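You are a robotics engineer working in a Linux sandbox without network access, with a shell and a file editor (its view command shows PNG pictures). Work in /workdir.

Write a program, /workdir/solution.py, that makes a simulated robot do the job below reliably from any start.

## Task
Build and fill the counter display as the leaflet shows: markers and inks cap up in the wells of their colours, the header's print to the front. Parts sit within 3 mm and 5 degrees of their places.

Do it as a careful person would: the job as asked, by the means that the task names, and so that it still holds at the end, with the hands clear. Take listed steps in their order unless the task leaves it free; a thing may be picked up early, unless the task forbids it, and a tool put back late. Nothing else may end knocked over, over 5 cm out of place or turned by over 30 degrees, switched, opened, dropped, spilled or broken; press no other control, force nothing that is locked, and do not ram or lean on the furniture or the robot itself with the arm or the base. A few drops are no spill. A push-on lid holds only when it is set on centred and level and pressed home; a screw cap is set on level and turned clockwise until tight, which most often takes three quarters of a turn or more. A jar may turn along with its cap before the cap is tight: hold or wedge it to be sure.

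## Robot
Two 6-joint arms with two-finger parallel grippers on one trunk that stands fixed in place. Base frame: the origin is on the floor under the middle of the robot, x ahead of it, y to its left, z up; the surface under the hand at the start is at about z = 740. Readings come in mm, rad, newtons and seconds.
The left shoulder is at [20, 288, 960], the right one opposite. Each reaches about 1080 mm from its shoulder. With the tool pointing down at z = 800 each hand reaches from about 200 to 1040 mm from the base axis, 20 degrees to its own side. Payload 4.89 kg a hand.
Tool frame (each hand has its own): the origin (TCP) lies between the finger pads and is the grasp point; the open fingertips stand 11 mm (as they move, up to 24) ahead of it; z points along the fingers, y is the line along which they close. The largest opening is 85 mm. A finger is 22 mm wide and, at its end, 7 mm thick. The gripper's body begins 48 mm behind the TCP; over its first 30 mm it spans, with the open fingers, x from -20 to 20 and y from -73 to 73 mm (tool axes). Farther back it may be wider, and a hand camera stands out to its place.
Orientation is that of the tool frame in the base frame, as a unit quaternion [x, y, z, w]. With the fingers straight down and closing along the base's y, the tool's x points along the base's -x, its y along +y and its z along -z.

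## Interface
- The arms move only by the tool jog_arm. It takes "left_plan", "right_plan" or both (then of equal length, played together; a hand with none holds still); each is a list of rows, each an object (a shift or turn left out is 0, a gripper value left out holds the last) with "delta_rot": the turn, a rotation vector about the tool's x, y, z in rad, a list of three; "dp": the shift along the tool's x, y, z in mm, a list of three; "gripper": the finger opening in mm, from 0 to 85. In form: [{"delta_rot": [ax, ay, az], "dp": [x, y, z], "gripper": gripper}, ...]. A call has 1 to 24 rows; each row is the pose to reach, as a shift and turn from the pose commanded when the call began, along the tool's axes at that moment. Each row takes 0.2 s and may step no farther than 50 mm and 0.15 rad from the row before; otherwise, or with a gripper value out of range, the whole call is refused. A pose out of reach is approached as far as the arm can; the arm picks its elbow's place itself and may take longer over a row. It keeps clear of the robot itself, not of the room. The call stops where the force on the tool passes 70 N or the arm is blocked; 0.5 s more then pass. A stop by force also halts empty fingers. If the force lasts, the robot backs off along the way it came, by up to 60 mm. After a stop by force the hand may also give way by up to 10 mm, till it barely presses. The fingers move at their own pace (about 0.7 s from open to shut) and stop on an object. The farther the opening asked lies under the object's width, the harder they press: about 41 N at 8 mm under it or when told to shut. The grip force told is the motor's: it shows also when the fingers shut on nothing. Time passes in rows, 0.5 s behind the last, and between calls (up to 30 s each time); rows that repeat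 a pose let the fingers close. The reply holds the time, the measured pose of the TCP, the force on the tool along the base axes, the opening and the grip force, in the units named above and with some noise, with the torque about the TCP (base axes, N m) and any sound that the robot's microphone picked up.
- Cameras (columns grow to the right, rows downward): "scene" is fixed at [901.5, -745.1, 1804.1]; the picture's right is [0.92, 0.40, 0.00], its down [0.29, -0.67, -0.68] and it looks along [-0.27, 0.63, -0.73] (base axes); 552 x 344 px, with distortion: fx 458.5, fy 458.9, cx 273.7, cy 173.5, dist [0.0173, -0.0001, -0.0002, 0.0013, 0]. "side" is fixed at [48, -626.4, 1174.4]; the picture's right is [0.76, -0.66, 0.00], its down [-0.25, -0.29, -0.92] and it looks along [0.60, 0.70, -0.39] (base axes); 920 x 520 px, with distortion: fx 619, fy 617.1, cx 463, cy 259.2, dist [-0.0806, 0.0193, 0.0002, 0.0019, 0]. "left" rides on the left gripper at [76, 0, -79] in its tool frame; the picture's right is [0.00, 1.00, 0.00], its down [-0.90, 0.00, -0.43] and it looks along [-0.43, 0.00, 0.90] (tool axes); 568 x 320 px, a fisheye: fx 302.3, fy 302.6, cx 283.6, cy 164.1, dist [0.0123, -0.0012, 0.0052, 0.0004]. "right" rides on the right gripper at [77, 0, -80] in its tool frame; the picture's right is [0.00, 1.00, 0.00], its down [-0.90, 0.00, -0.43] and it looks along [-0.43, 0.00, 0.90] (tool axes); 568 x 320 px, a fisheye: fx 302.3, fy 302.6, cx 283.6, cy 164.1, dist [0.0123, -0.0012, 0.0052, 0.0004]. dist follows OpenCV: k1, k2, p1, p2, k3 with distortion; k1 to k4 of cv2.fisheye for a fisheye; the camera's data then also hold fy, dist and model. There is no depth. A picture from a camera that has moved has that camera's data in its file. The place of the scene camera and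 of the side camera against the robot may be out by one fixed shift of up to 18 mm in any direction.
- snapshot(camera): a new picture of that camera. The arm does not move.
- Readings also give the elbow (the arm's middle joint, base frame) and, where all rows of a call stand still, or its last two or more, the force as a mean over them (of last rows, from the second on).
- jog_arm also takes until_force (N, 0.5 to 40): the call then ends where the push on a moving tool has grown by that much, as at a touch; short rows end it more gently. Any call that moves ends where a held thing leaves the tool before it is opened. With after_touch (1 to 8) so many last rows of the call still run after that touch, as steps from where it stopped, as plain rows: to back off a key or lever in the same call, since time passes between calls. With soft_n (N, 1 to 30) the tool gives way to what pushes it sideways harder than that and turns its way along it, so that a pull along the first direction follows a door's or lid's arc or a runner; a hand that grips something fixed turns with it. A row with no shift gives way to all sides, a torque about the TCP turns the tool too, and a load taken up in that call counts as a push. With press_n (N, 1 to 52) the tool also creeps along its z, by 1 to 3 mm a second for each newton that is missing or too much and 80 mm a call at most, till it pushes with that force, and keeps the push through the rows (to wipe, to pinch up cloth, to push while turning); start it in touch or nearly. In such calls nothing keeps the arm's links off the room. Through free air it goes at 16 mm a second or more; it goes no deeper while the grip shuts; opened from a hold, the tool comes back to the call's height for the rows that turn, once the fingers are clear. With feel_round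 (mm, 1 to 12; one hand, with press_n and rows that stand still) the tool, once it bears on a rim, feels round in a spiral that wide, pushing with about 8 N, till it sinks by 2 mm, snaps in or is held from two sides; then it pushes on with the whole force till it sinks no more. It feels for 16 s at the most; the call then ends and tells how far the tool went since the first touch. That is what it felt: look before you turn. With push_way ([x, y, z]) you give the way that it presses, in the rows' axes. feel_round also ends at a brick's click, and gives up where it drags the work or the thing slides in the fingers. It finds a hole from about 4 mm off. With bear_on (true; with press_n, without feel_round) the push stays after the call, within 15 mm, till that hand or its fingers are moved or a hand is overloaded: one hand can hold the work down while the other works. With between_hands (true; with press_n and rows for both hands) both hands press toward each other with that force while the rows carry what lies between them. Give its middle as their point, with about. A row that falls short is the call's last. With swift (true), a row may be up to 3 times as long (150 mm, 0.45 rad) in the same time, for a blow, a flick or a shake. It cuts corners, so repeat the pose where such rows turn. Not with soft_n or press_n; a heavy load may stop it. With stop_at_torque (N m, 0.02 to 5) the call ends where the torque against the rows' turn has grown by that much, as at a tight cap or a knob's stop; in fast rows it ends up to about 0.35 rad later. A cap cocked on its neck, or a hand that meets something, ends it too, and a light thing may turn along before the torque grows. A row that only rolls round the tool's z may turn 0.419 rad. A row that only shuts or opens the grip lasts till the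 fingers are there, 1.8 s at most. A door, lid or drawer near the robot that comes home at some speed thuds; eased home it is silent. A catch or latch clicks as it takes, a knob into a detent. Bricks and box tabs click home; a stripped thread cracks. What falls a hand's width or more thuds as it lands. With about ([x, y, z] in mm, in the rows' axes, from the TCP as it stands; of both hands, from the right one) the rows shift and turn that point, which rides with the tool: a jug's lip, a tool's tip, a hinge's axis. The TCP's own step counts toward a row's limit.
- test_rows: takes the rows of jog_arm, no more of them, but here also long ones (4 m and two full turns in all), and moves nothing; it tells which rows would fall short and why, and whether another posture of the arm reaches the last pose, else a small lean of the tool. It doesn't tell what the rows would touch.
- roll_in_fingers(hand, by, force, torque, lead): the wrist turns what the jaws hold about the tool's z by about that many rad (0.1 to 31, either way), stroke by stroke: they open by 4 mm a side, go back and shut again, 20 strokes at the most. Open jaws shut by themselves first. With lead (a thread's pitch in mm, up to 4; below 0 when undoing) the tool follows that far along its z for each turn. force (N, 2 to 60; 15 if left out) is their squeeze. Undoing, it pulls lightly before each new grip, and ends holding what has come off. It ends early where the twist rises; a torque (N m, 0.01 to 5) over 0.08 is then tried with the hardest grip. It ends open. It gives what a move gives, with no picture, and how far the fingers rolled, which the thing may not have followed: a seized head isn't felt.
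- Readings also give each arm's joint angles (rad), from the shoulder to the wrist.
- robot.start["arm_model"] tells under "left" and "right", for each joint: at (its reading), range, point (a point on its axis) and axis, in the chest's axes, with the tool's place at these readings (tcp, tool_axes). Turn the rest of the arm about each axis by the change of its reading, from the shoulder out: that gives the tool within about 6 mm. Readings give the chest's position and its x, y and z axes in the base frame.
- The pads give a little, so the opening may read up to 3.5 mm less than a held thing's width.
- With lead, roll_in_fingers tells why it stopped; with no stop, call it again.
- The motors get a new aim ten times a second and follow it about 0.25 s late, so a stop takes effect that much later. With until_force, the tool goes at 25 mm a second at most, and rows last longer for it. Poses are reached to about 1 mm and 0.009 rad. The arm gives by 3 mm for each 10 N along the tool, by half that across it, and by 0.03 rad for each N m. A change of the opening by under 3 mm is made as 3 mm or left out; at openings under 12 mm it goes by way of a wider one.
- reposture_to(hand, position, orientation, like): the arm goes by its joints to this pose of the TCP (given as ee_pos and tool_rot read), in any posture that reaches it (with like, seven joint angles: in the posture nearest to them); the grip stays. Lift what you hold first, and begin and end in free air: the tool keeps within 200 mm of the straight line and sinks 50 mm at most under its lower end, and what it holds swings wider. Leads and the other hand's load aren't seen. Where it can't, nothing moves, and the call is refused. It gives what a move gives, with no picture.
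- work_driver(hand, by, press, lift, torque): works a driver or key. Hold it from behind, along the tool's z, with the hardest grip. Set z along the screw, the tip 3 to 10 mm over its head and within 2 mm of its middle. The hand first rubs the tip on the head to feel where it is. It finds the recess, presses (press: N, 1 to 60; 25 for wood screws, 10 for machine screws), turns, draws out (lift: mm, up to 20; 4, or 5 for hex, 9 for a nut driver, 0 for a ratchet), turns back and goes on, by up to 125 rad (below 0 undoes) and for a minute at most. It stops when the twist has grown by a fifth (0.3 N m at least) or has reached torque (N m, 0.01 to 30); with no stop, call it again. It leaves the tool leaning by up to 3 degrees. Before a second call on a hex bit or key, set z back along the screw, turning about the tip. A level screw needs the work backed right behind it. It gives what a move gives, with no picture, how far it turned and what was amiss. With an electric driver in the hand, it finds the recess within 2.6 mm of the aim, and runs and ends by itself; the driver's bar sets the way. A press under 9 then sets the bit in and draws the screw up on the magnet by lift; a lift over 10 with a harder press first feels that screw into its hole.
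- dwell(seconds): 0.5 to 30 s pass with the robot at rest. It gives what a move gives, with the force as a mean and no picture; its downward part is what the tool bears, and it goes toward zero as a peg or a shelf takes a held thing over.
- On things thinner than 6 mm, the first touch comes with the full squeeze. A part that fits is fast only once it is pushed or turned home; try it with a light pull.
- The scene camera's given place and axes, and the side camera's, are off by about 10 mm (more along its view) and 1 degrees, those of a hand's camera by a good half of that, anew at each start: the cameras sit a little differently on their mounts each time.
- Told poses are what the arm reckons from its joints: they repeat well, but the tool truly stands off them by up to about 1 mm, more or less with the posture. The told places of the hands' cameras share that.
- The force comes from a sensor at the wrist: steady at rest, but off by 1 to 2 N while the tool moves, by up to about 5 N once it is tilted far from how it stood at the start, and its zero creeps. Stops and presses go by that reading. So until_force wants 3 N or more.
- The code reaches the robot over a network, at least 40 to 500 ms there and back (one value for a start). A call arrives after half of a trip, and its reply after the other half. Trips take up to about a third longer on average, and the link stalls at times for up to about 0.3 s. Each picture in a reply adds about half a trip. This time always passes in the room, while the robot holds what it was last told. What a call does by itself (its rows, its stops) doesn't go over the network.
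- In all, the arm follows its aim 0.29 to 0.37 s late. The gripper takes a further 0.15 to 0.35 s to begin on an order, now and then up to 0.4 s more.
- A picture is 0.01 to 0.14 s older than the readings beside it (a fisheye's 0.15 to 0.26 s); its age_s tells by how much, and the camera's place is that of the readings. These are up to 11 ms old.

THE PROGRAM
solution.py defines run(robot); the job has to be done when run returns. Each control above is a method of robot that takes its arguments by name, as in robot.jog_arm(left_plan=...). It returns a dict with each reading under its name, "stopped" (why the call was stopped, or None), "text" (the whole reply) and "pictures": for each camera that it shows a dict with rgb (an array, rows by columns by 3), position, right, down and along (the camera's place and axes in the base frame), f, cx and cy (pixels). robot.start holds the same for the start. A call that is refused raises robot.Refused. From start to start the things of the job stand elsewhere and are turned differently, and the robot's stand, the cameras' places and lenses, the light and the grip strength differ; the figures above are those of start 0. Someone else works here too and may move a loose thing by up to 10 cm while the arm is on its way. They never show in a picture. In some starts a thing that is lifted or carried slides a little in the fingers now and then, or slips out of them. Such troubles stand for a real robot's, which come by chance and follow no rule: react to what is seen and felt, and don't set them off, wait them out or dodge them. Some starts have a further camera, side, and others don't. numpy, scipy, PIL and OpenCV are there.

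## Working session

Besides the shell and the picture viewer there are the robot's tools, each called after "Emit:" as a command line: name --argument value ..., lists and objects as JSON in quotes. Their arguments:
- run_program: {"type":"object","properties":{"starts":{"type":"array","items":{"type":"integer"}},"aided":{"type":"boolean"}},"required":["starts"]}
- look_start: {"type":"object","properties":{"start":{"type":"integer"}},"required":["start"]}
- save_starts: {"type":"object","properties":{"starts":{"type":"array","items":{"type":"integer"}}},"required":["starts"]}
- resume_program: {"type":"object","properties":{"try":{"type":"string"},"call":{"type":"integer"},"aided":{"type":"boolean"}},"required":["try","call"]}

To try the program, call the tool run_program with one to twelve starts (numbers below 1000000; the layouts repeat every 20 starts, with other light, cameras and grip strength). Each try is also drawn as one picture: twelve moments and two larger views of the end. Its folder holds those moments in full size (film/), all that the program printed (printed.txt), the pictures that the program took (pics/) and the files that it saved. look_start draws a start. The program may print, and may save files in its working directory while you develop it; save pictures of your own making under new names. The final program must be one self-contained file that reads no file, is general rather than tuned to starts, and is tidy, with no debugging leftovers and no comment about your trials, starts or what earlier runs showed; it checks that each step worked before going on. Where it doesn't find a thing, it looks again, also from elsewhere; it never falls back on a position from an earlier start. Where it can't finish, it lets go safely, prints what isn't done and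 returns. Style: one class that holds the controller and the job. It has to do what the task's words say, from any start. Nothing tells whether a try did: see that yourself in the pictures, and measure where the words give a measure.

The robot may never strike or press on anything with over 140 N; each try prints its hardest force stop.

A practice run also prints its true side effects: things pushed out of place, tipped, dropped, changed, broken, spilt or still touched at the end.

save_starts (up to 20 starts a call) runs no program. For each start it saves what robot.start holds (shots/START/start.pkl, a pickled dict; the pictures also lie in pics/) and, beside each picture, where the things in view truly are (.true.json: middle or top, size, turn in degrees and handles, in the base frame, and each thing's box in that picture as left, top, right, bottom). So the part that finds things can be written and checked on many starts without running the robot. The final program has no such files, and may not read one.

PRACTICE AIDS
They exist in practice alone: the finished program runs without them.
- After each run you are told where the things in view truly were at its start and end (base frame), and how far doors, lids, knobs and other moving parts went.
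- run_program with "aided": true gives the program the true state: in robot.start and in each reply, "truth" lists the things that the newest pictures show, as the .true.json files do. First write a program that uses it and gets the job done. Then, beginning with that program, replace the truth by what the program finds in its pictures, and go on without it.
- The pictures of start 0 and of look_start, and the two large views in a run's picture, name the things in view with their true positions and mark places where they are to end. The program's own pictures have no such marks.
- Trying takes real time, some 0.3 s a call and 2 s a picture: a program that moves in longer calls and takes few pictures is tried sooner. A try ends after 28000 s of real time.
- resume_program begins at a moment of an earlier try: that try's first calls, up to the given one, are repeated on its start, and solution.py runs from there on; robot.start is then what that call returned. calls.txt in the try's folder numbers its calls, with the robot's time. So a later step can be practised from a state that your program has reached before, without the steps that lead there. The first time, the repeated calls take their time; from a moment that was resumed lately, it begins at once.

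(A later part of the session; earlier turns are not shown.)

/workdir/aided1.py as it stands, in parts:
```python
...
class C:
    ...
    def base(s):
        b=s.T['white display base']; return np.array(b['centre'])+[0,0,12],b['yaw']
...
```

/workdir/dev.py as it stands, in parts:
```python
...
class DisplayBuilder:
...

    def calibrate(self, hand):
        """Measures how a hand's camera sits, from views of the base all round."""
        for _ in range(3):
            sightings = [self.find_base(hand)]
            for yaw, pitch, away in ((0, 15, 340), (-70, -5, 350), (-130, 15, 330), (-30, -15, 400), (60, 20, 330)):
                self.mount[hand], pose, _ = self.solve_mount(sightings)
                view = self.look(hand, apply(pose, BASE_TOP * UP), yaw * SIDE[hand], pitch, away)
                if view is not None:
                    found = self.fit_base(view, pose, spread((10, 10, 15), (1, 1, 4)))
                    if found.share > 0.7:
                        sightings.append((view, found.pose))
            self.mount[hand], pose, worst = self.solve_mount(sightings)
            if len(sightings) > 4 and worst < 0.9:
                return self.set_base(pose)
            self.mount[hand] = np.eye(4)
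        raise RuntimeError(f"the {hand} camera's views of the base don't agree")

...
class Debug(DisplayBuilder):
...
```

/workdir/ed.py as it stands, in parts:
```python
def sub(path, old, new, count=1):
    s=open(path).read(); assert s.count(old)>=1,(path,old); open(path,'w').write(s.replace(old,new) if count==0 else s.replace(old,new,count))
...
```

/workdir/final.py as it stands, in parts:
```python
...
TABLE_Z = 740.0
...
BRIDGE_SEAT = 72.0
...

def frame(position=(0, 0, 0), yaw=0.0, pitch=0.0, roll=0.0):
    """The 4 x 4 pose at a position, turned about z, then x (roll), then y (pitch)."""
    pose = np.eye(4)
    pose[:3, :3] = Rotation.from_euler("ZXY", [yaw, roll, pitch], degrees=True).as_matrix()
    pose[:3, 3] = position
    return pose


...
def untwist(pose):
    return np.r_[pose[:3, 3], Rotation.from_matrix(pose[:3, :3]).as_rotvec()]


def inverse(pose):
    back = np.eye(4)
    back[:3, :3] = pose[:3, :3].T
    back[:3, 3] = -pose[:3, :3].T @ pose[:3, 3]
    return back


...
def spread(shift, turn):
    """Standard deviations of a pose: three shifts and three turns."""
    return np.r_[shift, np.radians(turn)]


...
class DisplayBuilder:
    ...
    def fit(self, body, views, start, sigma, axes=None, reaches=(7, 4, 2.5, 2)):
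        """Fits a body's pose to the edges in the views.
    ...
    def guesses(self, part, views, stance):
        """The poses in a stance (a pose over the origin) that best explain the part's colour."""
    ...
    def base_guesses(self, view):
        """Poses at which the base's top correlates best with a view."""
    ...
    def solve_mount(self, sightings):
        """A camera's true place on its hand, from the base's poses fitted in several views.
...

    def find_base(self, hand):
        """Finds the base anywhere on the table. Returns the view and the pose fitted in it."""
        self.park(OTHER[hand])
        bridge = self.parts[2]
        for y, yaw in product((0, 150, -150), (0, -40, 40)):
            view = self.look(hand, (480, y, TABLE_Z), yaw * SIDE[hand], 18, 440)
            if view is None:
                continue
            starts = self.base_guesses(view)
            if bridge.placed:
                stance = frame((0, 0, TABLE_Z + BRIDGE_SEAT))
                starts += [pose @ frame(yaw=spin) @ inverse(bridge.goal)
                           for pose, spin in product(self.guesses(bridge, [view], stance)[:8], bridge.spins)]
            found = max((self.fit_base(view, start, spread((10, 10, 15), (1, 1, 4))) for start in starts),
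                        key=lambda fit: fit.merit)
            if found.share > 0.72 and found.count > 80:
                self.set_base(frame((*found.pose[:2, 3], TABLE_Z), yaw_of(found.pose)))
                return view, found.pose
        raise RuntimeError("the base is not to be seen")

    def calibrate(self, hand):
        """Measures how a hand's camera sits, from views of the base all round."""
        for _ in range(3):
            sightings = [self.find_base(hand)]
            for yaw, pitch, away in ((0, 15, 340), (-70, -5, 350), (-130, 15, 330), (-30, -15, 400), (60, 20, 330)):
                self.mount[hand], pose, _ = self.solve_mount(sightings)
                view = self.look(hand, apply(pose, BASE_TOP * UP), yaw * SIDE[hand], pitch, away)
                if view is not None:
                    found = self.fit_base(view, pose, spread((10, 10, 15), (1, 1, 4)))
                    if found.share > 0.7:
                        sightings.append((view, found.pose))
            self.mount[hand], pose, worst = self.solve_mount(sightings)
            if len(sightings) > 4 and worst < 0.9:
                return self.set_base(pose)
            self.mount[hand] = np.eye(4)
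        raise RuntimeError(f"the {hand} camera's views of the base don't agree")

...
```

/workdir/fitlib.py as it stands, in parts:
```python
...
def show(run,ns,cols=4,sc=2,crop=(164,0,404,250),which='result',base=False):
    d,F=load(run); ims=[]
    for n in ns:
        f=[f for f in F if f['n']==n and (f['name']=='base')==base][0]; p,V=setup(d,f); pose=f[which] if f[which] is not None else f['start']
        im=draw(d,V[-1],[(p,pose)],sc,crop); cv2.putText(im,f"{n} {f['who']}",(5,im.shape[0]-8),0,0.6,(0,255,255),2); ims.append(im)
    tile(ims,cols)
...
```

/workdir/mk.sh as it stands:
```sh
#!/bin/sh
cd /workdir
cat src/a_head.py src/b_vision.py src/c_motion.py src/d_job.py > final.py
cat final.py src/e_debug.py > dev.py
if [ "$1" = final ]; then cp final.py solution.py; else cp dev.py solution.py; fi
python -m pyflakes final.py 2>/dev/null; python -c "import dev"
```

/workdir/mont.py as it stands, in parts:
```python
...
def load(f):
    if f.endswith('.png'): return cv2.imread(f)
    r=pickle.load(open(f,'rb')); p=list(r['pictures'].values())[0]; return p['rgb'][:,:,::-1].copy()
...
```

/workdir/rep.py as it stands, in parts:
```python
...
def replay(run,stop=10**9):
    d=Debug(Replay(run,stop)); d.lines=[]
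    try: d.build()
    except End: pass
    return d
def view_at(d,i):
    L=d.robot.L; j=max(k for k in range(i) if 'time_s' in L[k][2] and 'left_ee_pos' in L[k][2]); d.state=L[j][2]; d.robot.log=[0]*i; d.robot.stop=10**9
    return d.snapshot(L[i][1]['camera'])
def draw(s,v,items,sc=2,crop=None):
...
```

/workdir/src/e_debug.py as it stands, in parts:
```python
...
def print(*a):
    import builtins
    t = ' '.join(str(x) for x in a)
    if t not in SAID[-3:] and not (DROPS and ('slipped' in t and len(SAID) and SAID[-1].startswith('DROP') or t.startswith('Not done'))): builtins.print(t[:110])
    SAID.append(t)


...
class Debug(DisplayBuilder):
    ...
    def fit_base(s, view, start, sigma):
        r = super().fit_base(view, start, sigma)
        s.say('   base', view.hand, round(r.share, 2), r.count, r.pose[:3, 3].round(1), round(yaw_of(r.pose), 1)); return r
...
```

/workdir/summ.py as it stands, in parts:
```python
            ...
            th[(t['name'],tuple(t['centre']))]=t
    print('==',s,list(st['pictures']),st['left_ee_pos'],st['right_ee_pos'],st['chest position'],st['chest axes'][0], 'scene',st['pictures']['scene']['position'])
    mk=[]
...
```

```bash
cd /workdir; cat runs/027_start1049/trace.txt; ls runs/027_start1049/pics | head -30; wc -l ct.txt; grep -v ": ok [GSL]" ct.txt; cat rep.py; cat pmm.py
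```

```text
[9 8s]    base right 1.0 645 [413.1  19.2 740.8] 75.0
[9 8s]    base right 1.0 645 [413.1  19.2 740.8] 75.0
[9 8s]    base right 1.0 645 [413.1  19.2 740.8] 75.0
[9 8s]    base right 0.0 0 [486.2  -1.2 740. ] -105.0
[14 12s]    base right 1.0 695 [413.7  19.6 738.8] 75.1
[18 16s]    base right 0.25 141 [415.7  21.9 737.1] 75.0
[22 19s]    base right 0.18 128 [417.9  14.  740.5] 74.8
[26 24s]    base right 1.0 444 [422.3  16.6 734.1] 75.0
[30 28s]    base right 0.99 699 [423.6  27.5 740.3] 75.0
[35 32s]    base right 1.0 647 [413.4  18.9 740.6] 75.0
[35 32s]    base right 1.0 647 [413.4  18.9 740.6] 75.0
[35 32s]    base right 1.0 647 [413.4  18.9 740.6] 75.0
[35 32s]    base right 0.0 0 [486.2  -1.2 740. ] -105.0
[40 36s]    base right 1.0 695 [413.7  19.6 738.8] 75.1
[44 40s]    base right 0.26 148 [415.4  20.7 736.3] 75.1
[48 43s]    base right 0.18 129 [419.   13.1 741. ] 74.9
[52 48s]    base right 0.99 440 [422.1  15.9 733.4] 75.0
[56 52s]    base right 0.98 691 [424.3  28.5 740.5] 74.9
[61 56s]    base right 1.0 646 [413.3  19.2 740.7] 75.0
[61 56s]    base right 1.0 646 [413.2  19.2 740.7] 75.1
[61 56s]    base right 1.0 646 [413.3  19.2 740.7] 75.0
[61 56s]    base right 0.0 0 [486.2  -1.2 740. ] -105.0
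[66 60s]    base right 1.0 694 [413.8  19.6 738.5] 75.1
[70 64s]    base right 0.26 147 [416.7  22.1 737.4] 74.9
[74 67s]    base right 0.18 124 [418.5  15.2 742.6] 75.0
[78 72s]    base right 0.98 437 [423.7  17.2 734.7] 75.0
[82 76s]    base right 0.98 688 [423.6  28.9 740.6] 75.1
[82 76s] CLEAR
000_left.json
000_left.png
000_right.json
000_right.png
000_scene.json
000_scene.png
000_side.json
000_side.png
009_right.json
009_right.png
015_right.json
015_right.png
019_right.json
019_right.png
024_right.json
024_right.png
029_right.json
029_right.png
033_right.json
033_right.png
039_right.json
039_right.png
045_right.json
045_right.png
049_right.json
049_right.png
054_right.json
054_right.png
059_right.json
059_right.png
94 ct.txt
016 138 first cheek: BAD L v2 err [4. 3. 0.] tilt 90/90 at [326.0, -20.0, 743.0] 29s
017 116 bridge: BAD L v2 err [ 2. -2. -1.] tilt 30/22 at [434.0, 240.0, 752.0] 16s
017 119 first cheek: ok NOPLAN v2  27s
017 133 second cheek: BAD L v2 err [ 3. -1. -4.] tilt 109/112 at [614.0, -129.0, 790.0] 23s
023 1004 blue marker: BAD L v2 err [-1.  1. -5.] tilt 93/97 at [298.0, -337.0, 757.0] 16s
023 1014 second cheek: ok NOPLAN v2  25s
023 1015 bridge: BAD L v2 err [ 2. -0.  1.] tilt 36/28 at [466.0, 259.0, 754.0] 14s
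023 1016 bridge: BAD L v2 err [-1. -3. -1.] tilt 14/172 at [426.0, 244.0, 761.0] 16s
025 1032 first cheek: BAD L v2 err [-2. -1.  2.] tilt 101/106 at [520.0, 343.0, 754.0] 27s
025 1037 second cheek: BAD L v2 err [ 1. -1.  0.] tilt 111/106 at [564.0, 231.0, 756.0] 21s
025 1038 second cheek: ok NOPLAN v2  34s
026 1033 second cheek: BAD L v2 err [ 1.  1. -3.] tilt 76/66 at [652.0, 472.0, 778.0] 50s
026 1033 black ink: MISSED [([495.0, -184.0, 784.0], 12)]
026 1037 black ink: MISSED [([511.0, -65.0, 773.0], 0)]
026 1039 first cheek: BAD NOPLAN v2 err [ 20. -13.  -8.] tilt 90/130 at [581.0, 19.0, 773.0] 77s
026 1039 black ink: ok NOPLAN v2  58s
"""Replays a recorded try through the present code: rep.py RUN [stop-call]; returns the builder."""
import sys,pickle,cv2,numpy as np
import dev
from dev import *
from builtins import print
np.set_printoptions(suppress=True,linewidth=170,precision=2)
class End(BaseException): pass
def unpack(r):
    r=dict(r); r['pictures']={k:dict(p,rgb=cv2.imdecode(p['rgb'],1)) for k,p in r['pictures'].items()}; return r
class Replay:
    class Refused(Exception): pass
    def __init__(s,run,stop=10**9):
        s.L=pickle.load(open(f'runs/{run}/log.pkl','rb')); s.start=unpack(s.L[0][2]); s.log=[0]; s.truth=[]; s.stop=stop
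    def __getattr__(s,name):
        def call(**kw):
            i=len(s.log)
            if i>=min(s.stop,len(s.L)) or s.L[i][0]!=name: print('replay ends at',i,name); raise End
            s.log.append(0); r=unpack(s.L[i][2]); s.truth=r.get('truth',s.truth); return r
        return call
def replay(run,stop=10**9):
    d=Debug(Replay(run,stop)); d.lines=[]
    try: d.build()
    except End: pass
    return d
def view_at(d,i):
    L=d.robot.L; j=max(k for k in range(i) if 'time_s' in L[k][2] and 'left_ee_pos' in L[k][2]); d.state=L[j][2]; d.robot.log=[0]*i; d.robot.stop=10**9
    return d.snapshot(L[i][1]['camera'])
def draw(s,v,items,sc=2,crop=None):
    im=cv2.resize((v.rgb*255).astype(np.uint8),None,fx=sc,fy=sc,interpolation=cv2.INTER_CUBIC)
    for b,pose in items:
        P,T,O,C=s.contour(b,pose,v)
        if not len(P): continue
        R=pose[:3,:3].T
        n,e,f=s.match_edges(v,apply(pose,P),T@R,O@R,C,2); q=s.project(v,apply(pose,P))
        for a,ok in zip(q,f&(abs(((q-e)*n).sum(1))<.9)): cv2.circle(im,tuple(np.round((a+.5)*sc-.5).astype(int)),1,(0,255,0) if ok else (255,0,255),-1)
    im=im[::-1,::-1,::-1]
    if crop: im=im[crop[1]*sc:crop[3]*sc,crop[0]*sc:crop[2]*sc]
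    return im.copy()
if __name__=='__main__':
    d=replay(sys.argv[1],*map(int,sys.argv[2:])); print('\n'.join(l for l in d.lines if 'base' not in l))
    if d.leaflet: print('leaflet',(d.leaflet[1]@frame((0,96,0)))[:2,3],yaw_of(d.leaflet[1]))
"""pmm.py cols scale run:idx ...: snapshots from several runs; with +: base contour overlay omitted."""
import sys,pickle,cv2,numpy as np
cols=int(sys.argv[1]); sc=float(sys.argv[2]); ims=[]; C={}
for a in sys.argv[3:]:
    r,n=a.split(':')
    L=C.setdefault(r,None) or pickle.load(open(f'runs/{r}/log.pkl','rb')); C[r]=L
    for n in n.split(','):
        i=max(i for i,e in enumerate(L) if e[0]=='snapshot' and i<int(n))
        (h,p),=L[i][2]['pictures'].items(); im=cv2.imdecode(p['rgb'],1)[::-1,::-1,::-1]
        im=cv2.resize(im,(int(568*sc),int(320*sc)),interpolation=cv2.INTER_CUBIC if sc>1 else cv2.INTER_AREA)
        cv2.putText(im,f"{r[4:]} {i+1} {h}",(5,im.shape[0]-8),0,0.5,(0,255,255),1); ims.append(im)
while len(ims)%cols: ims.append(ims[0]*0)
cv2.imwrite('m.png',np.vstack([np.hstack(ims[i:i+cols]) for i in range(0,len(ims),cols)]))
```

```bash
cd /workdir; python pmm.py 2 1 027_start1049:9,14,18,22,26,30; cat > t6.py <<'E'
from rep import *
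d=replay('027_start1049',10)
L=d.robot.L
for i,e in enumerate(L[:32]):
    if e[0]=='snapshot':
        p=e[2]['pictures']['right']; print(i,p['age_s'],p['position'])
    elif e[0]=='jog_arm': print(i,'jog',len(e[1]['right_plan']) if 'right_plan' in e[1] else 'L',e[2]['right_ee_pos'],e[2]['time_s'])
E
python t6.py
```

```text
replay ends at 10 test_rows
2 jog L [654.1, -296.3, 1064.6] 2.1
3 jog L [654.0, -296.2, 1064.8] 4.6
6 jog 2 [654.1, -296.0, 1076.9] 5.8
7 jog 9 [470.4, 0.0, 1076.9] 8.3
8 0.222 [ 423.1    0.  1176.5]
11 jog 3 [397.6, 19.6, 1077.2] 10.9
12 jog 2 [397.7, 19.8, 1040.6] 12.0
13 0.217 [ 345.2   19.4 1137.8]
16 jog 13 [374.8, -94.2, 1040.7] 15.7
17 0.215 [ 347.2 -172.8 1113.7]
20 jog 11 [425.3, 7.0, 1040.5] 19.0
21 0.233 [ 461.2  -34.5 1137.6]
24 jog 18 [251.4, -74.9, 1040.0] 23.7
25 0.216 [ 170.2 -123.5 1096.6]
28 jog 17 [431.1, 19.5, 1040.0] 28.2
29 0.213 [ 409.6   58.5 1141.4]
```

View /workdir/m.png

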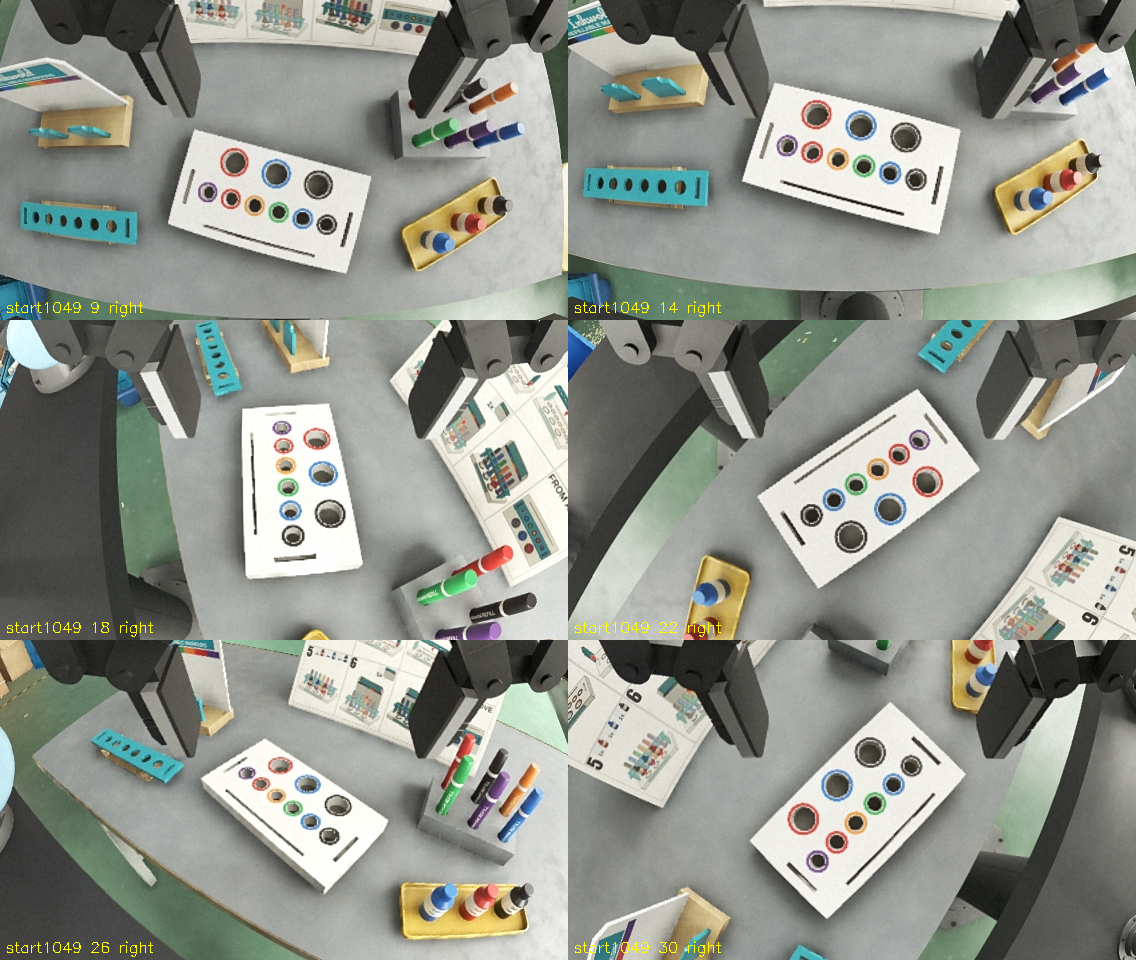

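```bash
cd /workdir; cat ed.py; cat > e8.py <<'E'
from ed import *
sub(C,'''    def find_base(self, hand):
''','''    def search_base(self, view, starts):
        """The best fit of the base in a view, from starts and from wherever its top seems to show."""
        return max((self.fit_base(view, start, spread((10, 10, 15), (1, 1, 4)))
                    for start in self.base_guesses(view) + starts), key=lambda fit: fit.merit)

    def find_base(self, hand):
''')
sub(C,'''            starts = self.base_guesses(view)
            if bridge.placed:
                stance = frame((0, 0, TABLE_Z + BRIDGE_SEAT))
                starts += [pose @ frame(yaw=spin) @ inverse(bridge.goal)
                           for pose, spin in product(self.guesses(bridge, [view], stance)[:8], bridge.spins)]
            found = max((self.fit_base(view, start, spread((10, 10, 15), (1, 1, 4))) for start in starts),
                        key=lambda fit: fit.merit)
''','''            guesses = self.guesses(bridge, [view], frame((0, 0, TABLE_Z + BRIDGE_SEAT))) if bridge.placed else []
            found = self.search_base(view, [pose @ frame(yaw=spin) @ inverse(bridge.goal)
                                            for pose, spin in product(guesses[:8], bridge.spins)])
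''')
sub(C,'''                    found = self.fit_base(view, pose, spread((10, 10, 15), (1, 1, 4)))
''','''                    found = self.search_base(view, [pose])
''')
E
grep -n "def find_base" src/*.py; python e8.py && ./mk.sh && python rep.py 027_start1049 40 | tail -3; cat > t6.py <<'E'
from rep import *
import time
t=time.time(); d=replay('027_start1049',33); print(time.time()-t)
print('\n'.join(d.lines)); print(untwist(d.mount['right'])*[1,1,1,57,57,57], d.base.pose[:3,3])
E
python t6.py
```

```text
def sub(path, old, new, count=1):
    s=open(path).read(); assert s.count(old)>=1,(path,old); open(path,'w').write(s.replace(old,new) if count==0 else s.replace(old,new,count))
def between(path,a,b,new):
    s=open(path).read(); i=s.index(a); j=s.index(b,i); open(path,'w').write(s[:i]+new+s[j:])
A,B,C,D,E='src/a_head.py','src/b_vision.py','src/c_motion.py','src/d_job.py','src/e_debug.py'
src/d_job.py:17:    def find_base(self, hand):
replay ends at 33 jog_arm
2.5079798698425293
[9 8s]    base right 1.0 645 [413.1  19.2 740.8] 75.0
[9 8s]    base right 1.0 645 [413.1  19.2 740.8] 75.0
[9 8s]    base right 1.0 645 [413.1  19.2 740.8] 75.0
[9 8s]    base right 0.0 0 [486.2  -1.2 740. ] -105.0
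[14 12s]    base right 1.0 695 [413.7  19.6 738.8] 75.1
[18 16s]    base right 0.25 141 [415.7  21.9 737.1] 75.0
[22 19s]    base right 0.18 128 [417.9  14.  740.5] 74.8
[26 24s]    base right 1.0 444 [422.3  16.6 734.1] 75.0
[30 28s]    base right 0.99 699 [423.6  27.5 740.3] 75.0
[0. 0. 0. 0. 0. 0.] [413.15  19.23 740.  ]Traceback (most recent call last):
  File "/workdir/e8.py", line 2, in <module>
    sub(C,'''    def find_base(self, hand):
    ~~~^^^^^^^^^^^^^^^^^^^^^^^^^^^^^^^^^^^^
    ''','''    def search_base(self, view, starts):
    ^^^^^^^^^^^^^^^^^^^^^^^^^^^^^^^^^^^^^^^^^^^^^^^
    ...<4 lines>...
        def find_base(self, hand):
        ^^^^^^^^^^^^^^^^^^^^^^^^^^
    ''')
    ^^^^
  File "/workdir/ed.py", line 2, in sub
    s=open(path).read(); assert s.count(old)>=1,(path,old); open(path,'w').write(s.replace(old,new) if count==0 else s.replace(old,new,count))
                                ^^^^^^^^^^^^^^^
AssertionError: ('src/c_motion.py', '    def find_base(self, hand):\n')
```

```bash
cd /workdir; sed -i 's/^sub(C,/sub(D,/' e8.py; python e8.py && ./mk.sh && python t6.py
```

```text
Stopped: the right arm fell short (out of reach)
replay ends at 21 test_rows
4.078851938247681
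[9 8s]    base right 1.0 645 [413.1  19.2 740.8] 75.0
[9 8s]    base right 1.0 645 [413.1  19.2 740.8] 75.0
[9 8s]    base right 1.0 645 [413.1  19.2 740.8] 75.0
[9 8s]    base right 0.0 0 [486.2  -1.2 740. ] -105.0
[14 12s]    base right 1.0 695 [413.7  19.6 738.8] 75.1
[14 12s]    base right 1.0 695 [413.7  19.6 738.8] 75.1
[14 12s]    base right 1.0 695 [413.7  19.6 738.8] 75.1
[14 12s]    base right 0.0 0 [486.2   1.2 740. ] -105.0
[14 12s]    base right 1.0 695 [413.7  19.6 738.8] 75.1
[18 16s]    base right 0.98 558 [431.7  17.9 736.7] 74.9
[18 16s]    base right 0.98 558 [431.7  17.9 736.7] 74.8
[18 16s]    base right 0.98 558 [431.7  17.9 736.7] 74.9
[18 16s]    base right 0.0 0 [503.8  -3.8 740. ] -105.0
[18 16s]    base right 0.25 142 [415.7  21.8 737.1] 75.0
[21 19s] CLEAR
[ 8.8   8.76  1.82 -0.45  0.22  0.09] [413.15  19.23 740.  ]
```

```bash
cd /workdir; cat > t6.py <<'E'
from rep import *
d=replay('027_start1049',10)
S=[]
for i in (8,13,17,21,25,29):
    v=view_at(d,i); f=d.search_base(v,[]); S.append((v,f.pose)); m,p,w=d.solve_mount(S)
    print(i,round(f.share,2),f.count,untwist(m)*[1,1,1,57,57,57],p[:3,3],round(w,2))
E
python t6.py; for r in runs/02[47]_*; do awk '/INSTALL/{exit} /base/{ if ($5>0.05 && $5<0.7) n++ } END{printf "%d ", n}' $r/trace.txt; done
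```

```text
replay ends at 10 test_rows
8 1.0 645 [ 0.   -0.05  0.82 -0.04  0.01  0.  ] [413.54  19.3  740.  ] 0.02
13 1.0 695 [ 0.17  0.98  0.36 -0.23  0.03  0.17] [415.91  19.92 739.99] 0.12
17 0.98 558 [ 8.85  8.87  1.83 -0.43  0.21  0.08] [425.39  29.83 739.99] 0.1
21 1.0 695 [ 8.21  8.62  1.35 -0.45  0.25  0.02] [425.27  29.35 740.34] 0.28
25 1.0 444 [ 8.59  6.99  2.28 -0.67  0.2  -0.01] [425.2   29.42 739.41] 0.49
29 0.99 700 [ 8.72  6.96  2.38 -0.66  0.18 -0.  ] [425.18  29.36 739.35] 0.5
0 0 0 0 0 0 0 0 0 2 0 0 0 0 0 0 0 0 0 0 0 6 0 0 
```

```bash
cd /workdir; sed -n '/INSTALL header/,$p' runs/027_start1047/trace.txt | grep -v "   base" | cut -c1-170; echo; sed -n '/INSTALL header/,$p' runs/027_start1048/trace.txt | grep -v "   base" | cut -c1-170
```

```text
[524 717s] INSTALL header
[531 723s]   grasp left [668. 250. 926.  90.  -0.  -1.] 34 part [670. 251. 744.] [-0.01 -0.    1.  ] flat True
[536 729s]    follow header 1 0.97 117 err [ 0.3  0.3 -0.2] tilt 0.6/1
[543 740s]    follow header 1 1.0 179 err [ 0.6  0.2 -0.2] tilt 0.6/1
[549 747s]    follow header 1 1.0 128 err [ 3.7  0.3 -0.3] tilt 2.2/1
[549 747s] CLEAR
[562 761s]    search header 40 0.93 556 err [ 0.9  0.4 -0. ] tilt 0.9/1
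[574 761s]   grasp left [668. 250. 926.  90.  -0.  -1.] 34 part [670. 250. 744.] [-0.02 -0.    1.  ] flat True
[579 773s]    follow header 1 0.98 111 err [ 1.5  0.3 -0. ] tilt 1.2/1
[583 780s]    follow header 1 1.0 236 err [1.6 0.4 0. ] tilt 1.2/1
[585 783s]    follow header 1 1.0 168 err [1.7 0.3 0. ] tilt 1.1/1
[587 786s]   push [-0.1  0.  -0.2]
[589 788s]    measure_grip header 1 0.89 109 err [0.2 0.3 4.3] tilt 0.6/1
[589 788s]    slide -0.3 [  0.7  -0.6 181.5] y -0.78
[602 802s]    measure_grip header 1 0.96 184 err [0.5 0.6 0.4] tilt 0.3/0
[602 802s]    measure_grip header 11 0.97 185 err [0.5 0.7 0.1] tilt 0.3/0
[602 802s]    slide 3.2 [ -0.3  -0.2 185.1] y 0.06
[610 816s]    measure_grip header 1 0.88 167 err [ 0.2  0.5 -1.1] tilt 0.3/0
[610 816s]    measure_grip header 11 0.89 170 err [ 0.2  0.5 -1.3] tilt 0.3/0
[610 816s]    slide 4.2 [ -0.1  -0.3 186.1] y -0.09
[613 822s]   touch [-0.2 -0.2  9.6] [-0.1, -0.6, 1.0] 
[619 827s]    confirm header 7 0.72 295 err [ 0.9 -0.2 -0.4] tilt 2.1/2
[636 852s]    confirm header 7 0.8 274 err [ 0.4 -0.5 -0.3] tilt 0.9/1
[637 852s] DONE header 1 [-0.2  0.4 -0.3] [ 0.    -0.912]
[637 852s] CLEAR

[531 858s] INSTALL header
[539 869s]   grasp left [668. 300. 926.  90.  -0.  -1.] 34 part [671. 300. 744.] [-0.02 -0.    1.  ] flat True
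[544 876s]    follow header 1 0.98 174 err [ 0.8 -0.   0. ] tilt 1.0/1
[550 888s]    follow header 1 1.0 214 err [ 0.7 -0.   0. ] tilt 1.1/1
[553 892s]    follow header 1 1.0 179 err [ 0.3 -0.1  0. ] tilt 1.0/1
[555 896s]   push [-0.2  0.1  0. ]
[557 899s]    measure_grip header 1 0.86 120 err [ 0.6 -0.1  0.1] tilt 0.1/0
[557 899s]    slide 0.1 [  0.   -1.1 181.9] y -0.7
[571 916s]    measure_grip header 1 0.75 151 err [ 1.1 -1.2  1.1] tilt 0.1/0
[571 916s]    measure_grip header 11 0.75 152 err [ 1.2 -1.1  0.7] tilt 0.1/0
[571 916s]    slide -0.6 [ -0.6   1.5 181.1] y 1.83
[576 928s]    measure_grip header 1 0.84 161 err [ 1.9 -0.5  1.1] tilt 0.1/0
[576 928s]    measure_grip header 11 0.84 161 err [ 1.9 -0.5  1. ] tilt 0.1/0
[576 928s]    slide -1.0 [  0.3   1.7 180.7] y 1.98
[581 938s]   touch [ 0.7 -0.   6.6] [-0.2, 0.7, 2.2] 
[587 944s]    confirm header 7 0.52 202 err [ 0.5 -0.8  0.3] tilt 2.0/2
[602 970s]    confirm header 7 0.6 190 err [ 0.8 -0.   0.5] tilt 2.4/2
[618 999s]    confirm header 7 0.59 187 err [ 1.1 -0.2  0.1] tilt 2.3/2
[631 1023s]    confirm header 7 0.65 206 err [ 1.1 -0.3  0.2] tilt 2.3/2
[643 1046s]    confirm header 7 0.65 208 err [ 1.2 -0.4  0.3] tilt 2.3/2
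[655 1068s]    confirm header 7 0.43 142 err [ 0.6 -1.3  0.8] tilt 0.5/0
[656 1068s] DONE header 1 [0.2 0.2 1. ] [-0.342 -0.399]
[656 1068s] CLEAR
```

```bash
cd /workdir; python - <<'E'
import pickle
L=pickle.load(open('runs/027_start1048/log.pkl','rb'))
print([(i+1,e[1]['camera']) for i,e in enumerate(L) if e[0]=='snapshot' and i>570])
E
python pmm.py 3 0.9 027_start1048:584,586,587,652,654,655
```

```text
[(575, 'left'), (576, 'right'), (584, 'left'), (586, 'left'), (587, 'right'), (588, 'left'), (599, 'left'), (601, 'left'), (602, 'right'), (603, 'left'), (615, 'left'), (617, 'left'), (618, 'right'), (619, 'left'), (628, 'left'), (630, 'left'), (631, 'right'), (632, 'left'), (640, 'left'), (642, 'left'), (643, 'right'), (644, 'left'), (652, 'left'), (654, 'left'), (655, 'right'), (656, 'left')]
```

View /workdir/m.png

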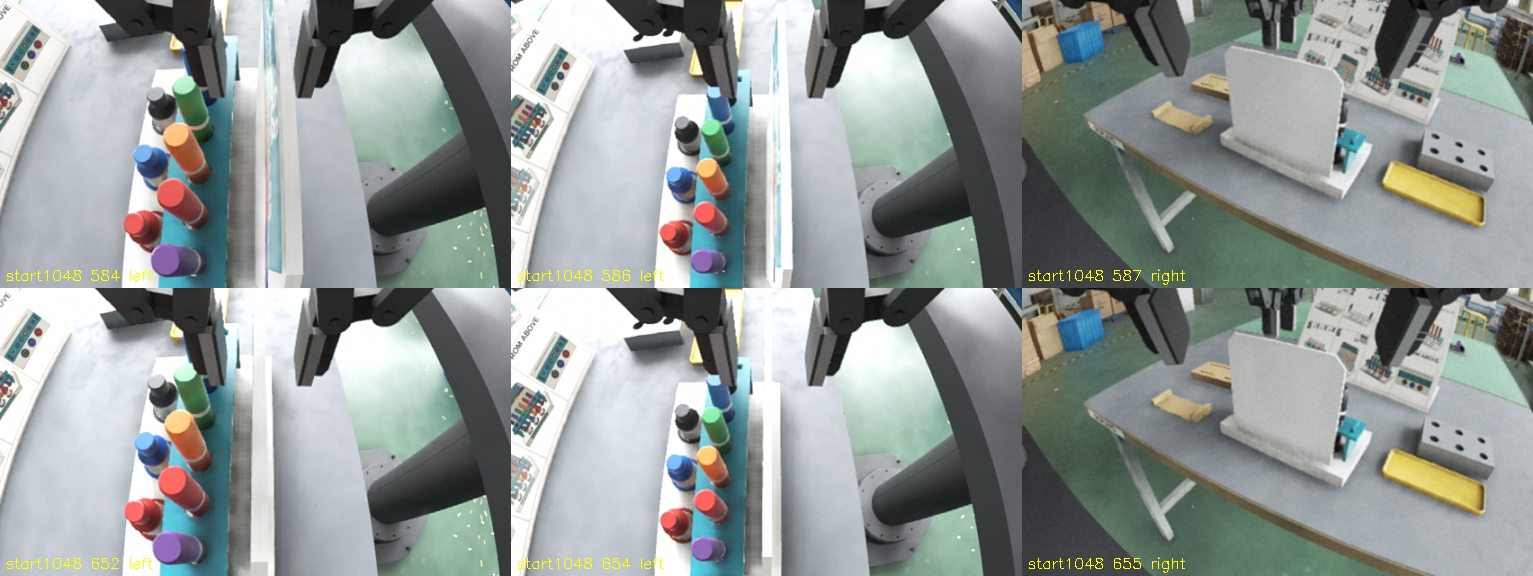

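```bash
cd /workdir; mkdir -p src_bak_027; cp src/* src_bak_027/; cat > t7.py <<'E'
import sys
from rep import *
import dev
run=sys.argv[1]
# keep the old calibration path for replay
old=Debug.search_base
keep=[]
oc=Debug.confirm
def confirm(s,part,views):
    r=oc(s,part,views)
    if part.kind=='header':
        keep.append([draw(s,v,[(part,part.pose)],1) for v in views]); pickle.dump((views,part.pose,s.base.pose,[(p.pose,p.hidden) for p in s.parts],s.tint),open(f'hc_{run}_{len(keep)}.pkl','wb'))
    return r
Debug.confirm=confirm
d=replay(run)
print('\n'.join(l for l in d.lines[-40:] if 'base' not in l))
cv2.imwrite('m.png',np.vstack([np.hstack(k) for k in (keep[0],keep[-1])]))
E
time python t7.py 027_start1048
```

```text
first cheek: the left arm fell short (out of reach)
replay ends at 118 test_rows
[86 99s]    search bridge 14 0.88 553 err [ 0.7 -0.  -0.3] tilt 0.0/0
[86 99s]    search header 40 0.91 507 err [0.9 0.  0. ] tilt 1.0/1
[86 99s]    search first cheek 20 0.97 60 err [ 0.6  0.1 -0. ] tilt 0.0/0
[86 99s]    search second cheek 20 0.85 53 err [ 0.2  0.2 -0.2] tilt 0.0/0
[86 99s] INSTALL first cheek
[88 99s]   grasp left [621. 345. 800.  -2. -10.   0.] 64 part [621. 345. 744.] [ 0. -0.  1.] flat True
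[93 112s]    follow first cheek 1 1.0 31 err [ 0.9  0.2 -0. ] tilt 0.0/0
[101 130s]    follow first cheek 1 0.95 94 err [-0.  -0.2 -0.5] tilt 0.0/0
[106 138s]    follow first cheek 1 0.97 109 err [ 0.2 -0.4 -0.8] tilt 0.0/0
[108 141s]   push [-0.1  0.1 -0.2]
[110 144s]    measure_grip first cheek 1 0.93 102 err [ 0.2 -0.5 -0.3] tilt 0.3/0
[110 144s]    measure_grip first cheek 11 0.93 102 err [ 0.2 -0.5 -0.3] tilt 0.3/0
[110 144s]    slide 0.0 [ 9.3  0.2 55.3] y 0.06
[116 154s]    measure_grip first cheek 1 0.82 90 err [ 0.7 -0.5 -0.3] tilt 0.4/0
[116 154s]    measure_grip first cheek 11 0.88 96 err [ 0.6 -0.7 -0.6] tilt 0.5/0
[116 154s]    slide 0.0 [ 9.2  0.7 55.3] y 0.67
[118 158s] CLEARTraceback (most recent call last):
  File "/workdir/t7.py", line 17, in <module>
    cv2.imwrite('m.png',np.vstack([np.hstack(k) for k in (keep[0],keep[-1])]))
                                                          ~~~~^^^
IndexError: list index out of range

real	0m30.584s
user	0m28.883s
sys	0m0.873s
```

View /workdir/m.png

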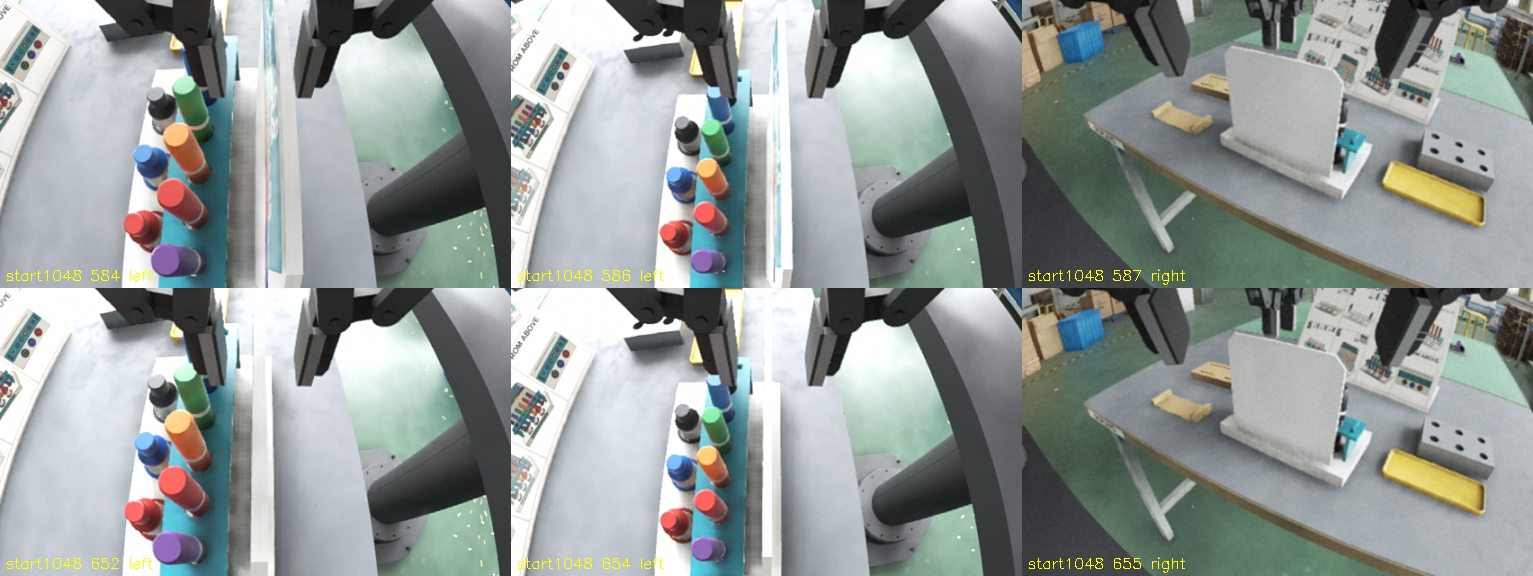

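```bash
cd /workdir; cat > t7.py <<'E'
import sys
from rep import *
import dev
run=sys.argv[1]
old=Debug.search_base
def sb(s,view,starts):
    if run<'028' and sys._getframe(1).f_code.co_name=='calibrate': return s.fit_base(view,starts[0],spread((10, 10, 15), (1, 1, 4)))
    return old(s,view,starts)
Debug.search_base=sb
keep=[]
oc=Debug.confirm
def confirm(s,part,views):
    r=oc(s,part,views)
    if part.kind=='header':
        keep.append([draw(s,v,[(part,part.pose)],1) for v in views]); pickle.dump((views,part.pose,s.base.pose,[(p.pose,p.hidden) for p in s.parts],s.tint,s.robot.truth),open(f'hc/{run}_{len(keep)}.pkl','wb'))
    return r
Debug.confirm=confirm
d=replay(run)
print('\n'.join(l for l in d.lines[-40:] if 'confirm' in l))
cv2.imwrite('m.png',np.vstack([np.hstack(k) for k in (keep[0],keep[-1])]))
E
mkdir -p hc; time python t7.py 027_start1048
```

```text
header tries 1 lean2.0/3.2mm lean-2.4/-3.8mm lean-2.3/-3.8mm lean-2.3/-3.8mm lean-2.3/-3.8mm lean-0.4/-0.8mm
The display is built and filled.
[587 944s]    confirm header 7 0.52 202 err [ 0.5 -0.8  0.3] tilt 2.0/2
[602 970s]    confirm header 7 0.6 190 err [ 0.8 -0.   0.5] tilt 2.4/2
[618 999s]    confirm header 7 0.59 187 err [ 1.1 -0.2  0.1] tilt 2.3/2
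[631 1023s]    confirm header 7 0.65 206 err [ 1.1 -0.3  0.2] tilt 2.3/2
[643 1046s]    confirm header 7 0.65 208 err [ 1.2 -0.4  0.3] tilt 2.3/2
[655 1068s]    confirm header 7 0.43 142 err [ 0.6 -1.3  0.8] tilt 0.5/0
real	0m58.403s
user	0m57.519s
sys	0m0.885s
```

View /workdir/m.png

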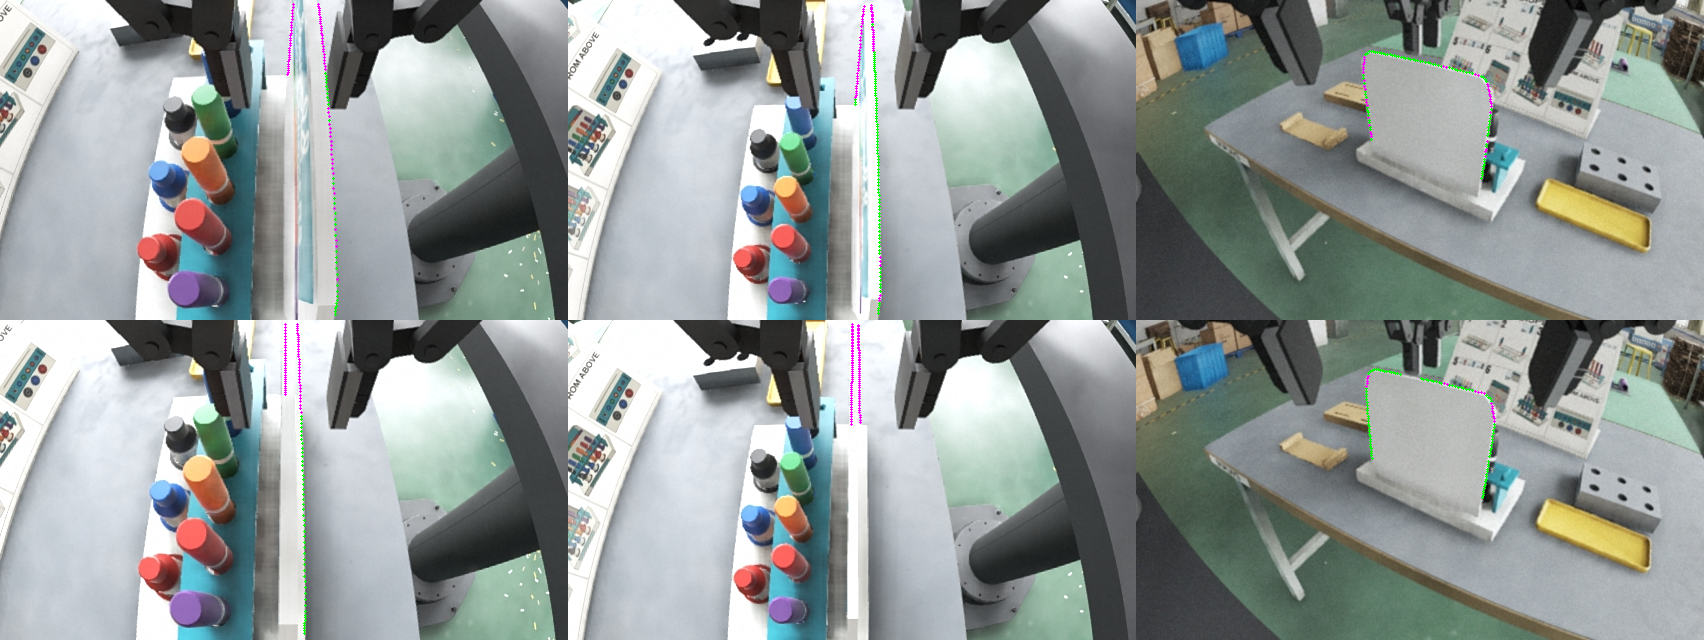

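```bash
cd /workdir; (for r in runs/027_start104[0-6]; do python t7.py $(basename $r) > /dev/null 2>&1; done) & (for r in 027_start1047 027_start1050 027_start1051; do python t7.py $r > /dev/null 2>&1; done); wait; ls hc | wc -l; python - <<'E'
from rep import *
views,*_=pickle.load(open('hc/027_start1048_6.pkl','rb'))
v=views[1]; im=v.rgb[::-1,::-1]
for y in (10,40,70,100): print((im[y,274:304].min(-1)*255).round().astype(int))
E
```

```text
26
[243 242 241 240 241 241 241 246 255 255 254 254 253 255 255 255 244 246 250 254 254 255 255 255 254 255 254 253 254 253]
[244 246 247 247 247 248 246 253 255 255 254 255 255 253 253 255 250 246 246 245 245 247 248 246 245 243 243 240 240 237]
[239 238 239 239 238 240 243 255 254 254 253 254 253 253 254 255 242 240 240 240 238 239 241 241 238 237 237 237 241 241]
[219 219 217 217 218 215 216 231 255 255 254 254 255 255 254 255 228 223 225 227 226 226 224 225 225 225 223 222 219 218]
```

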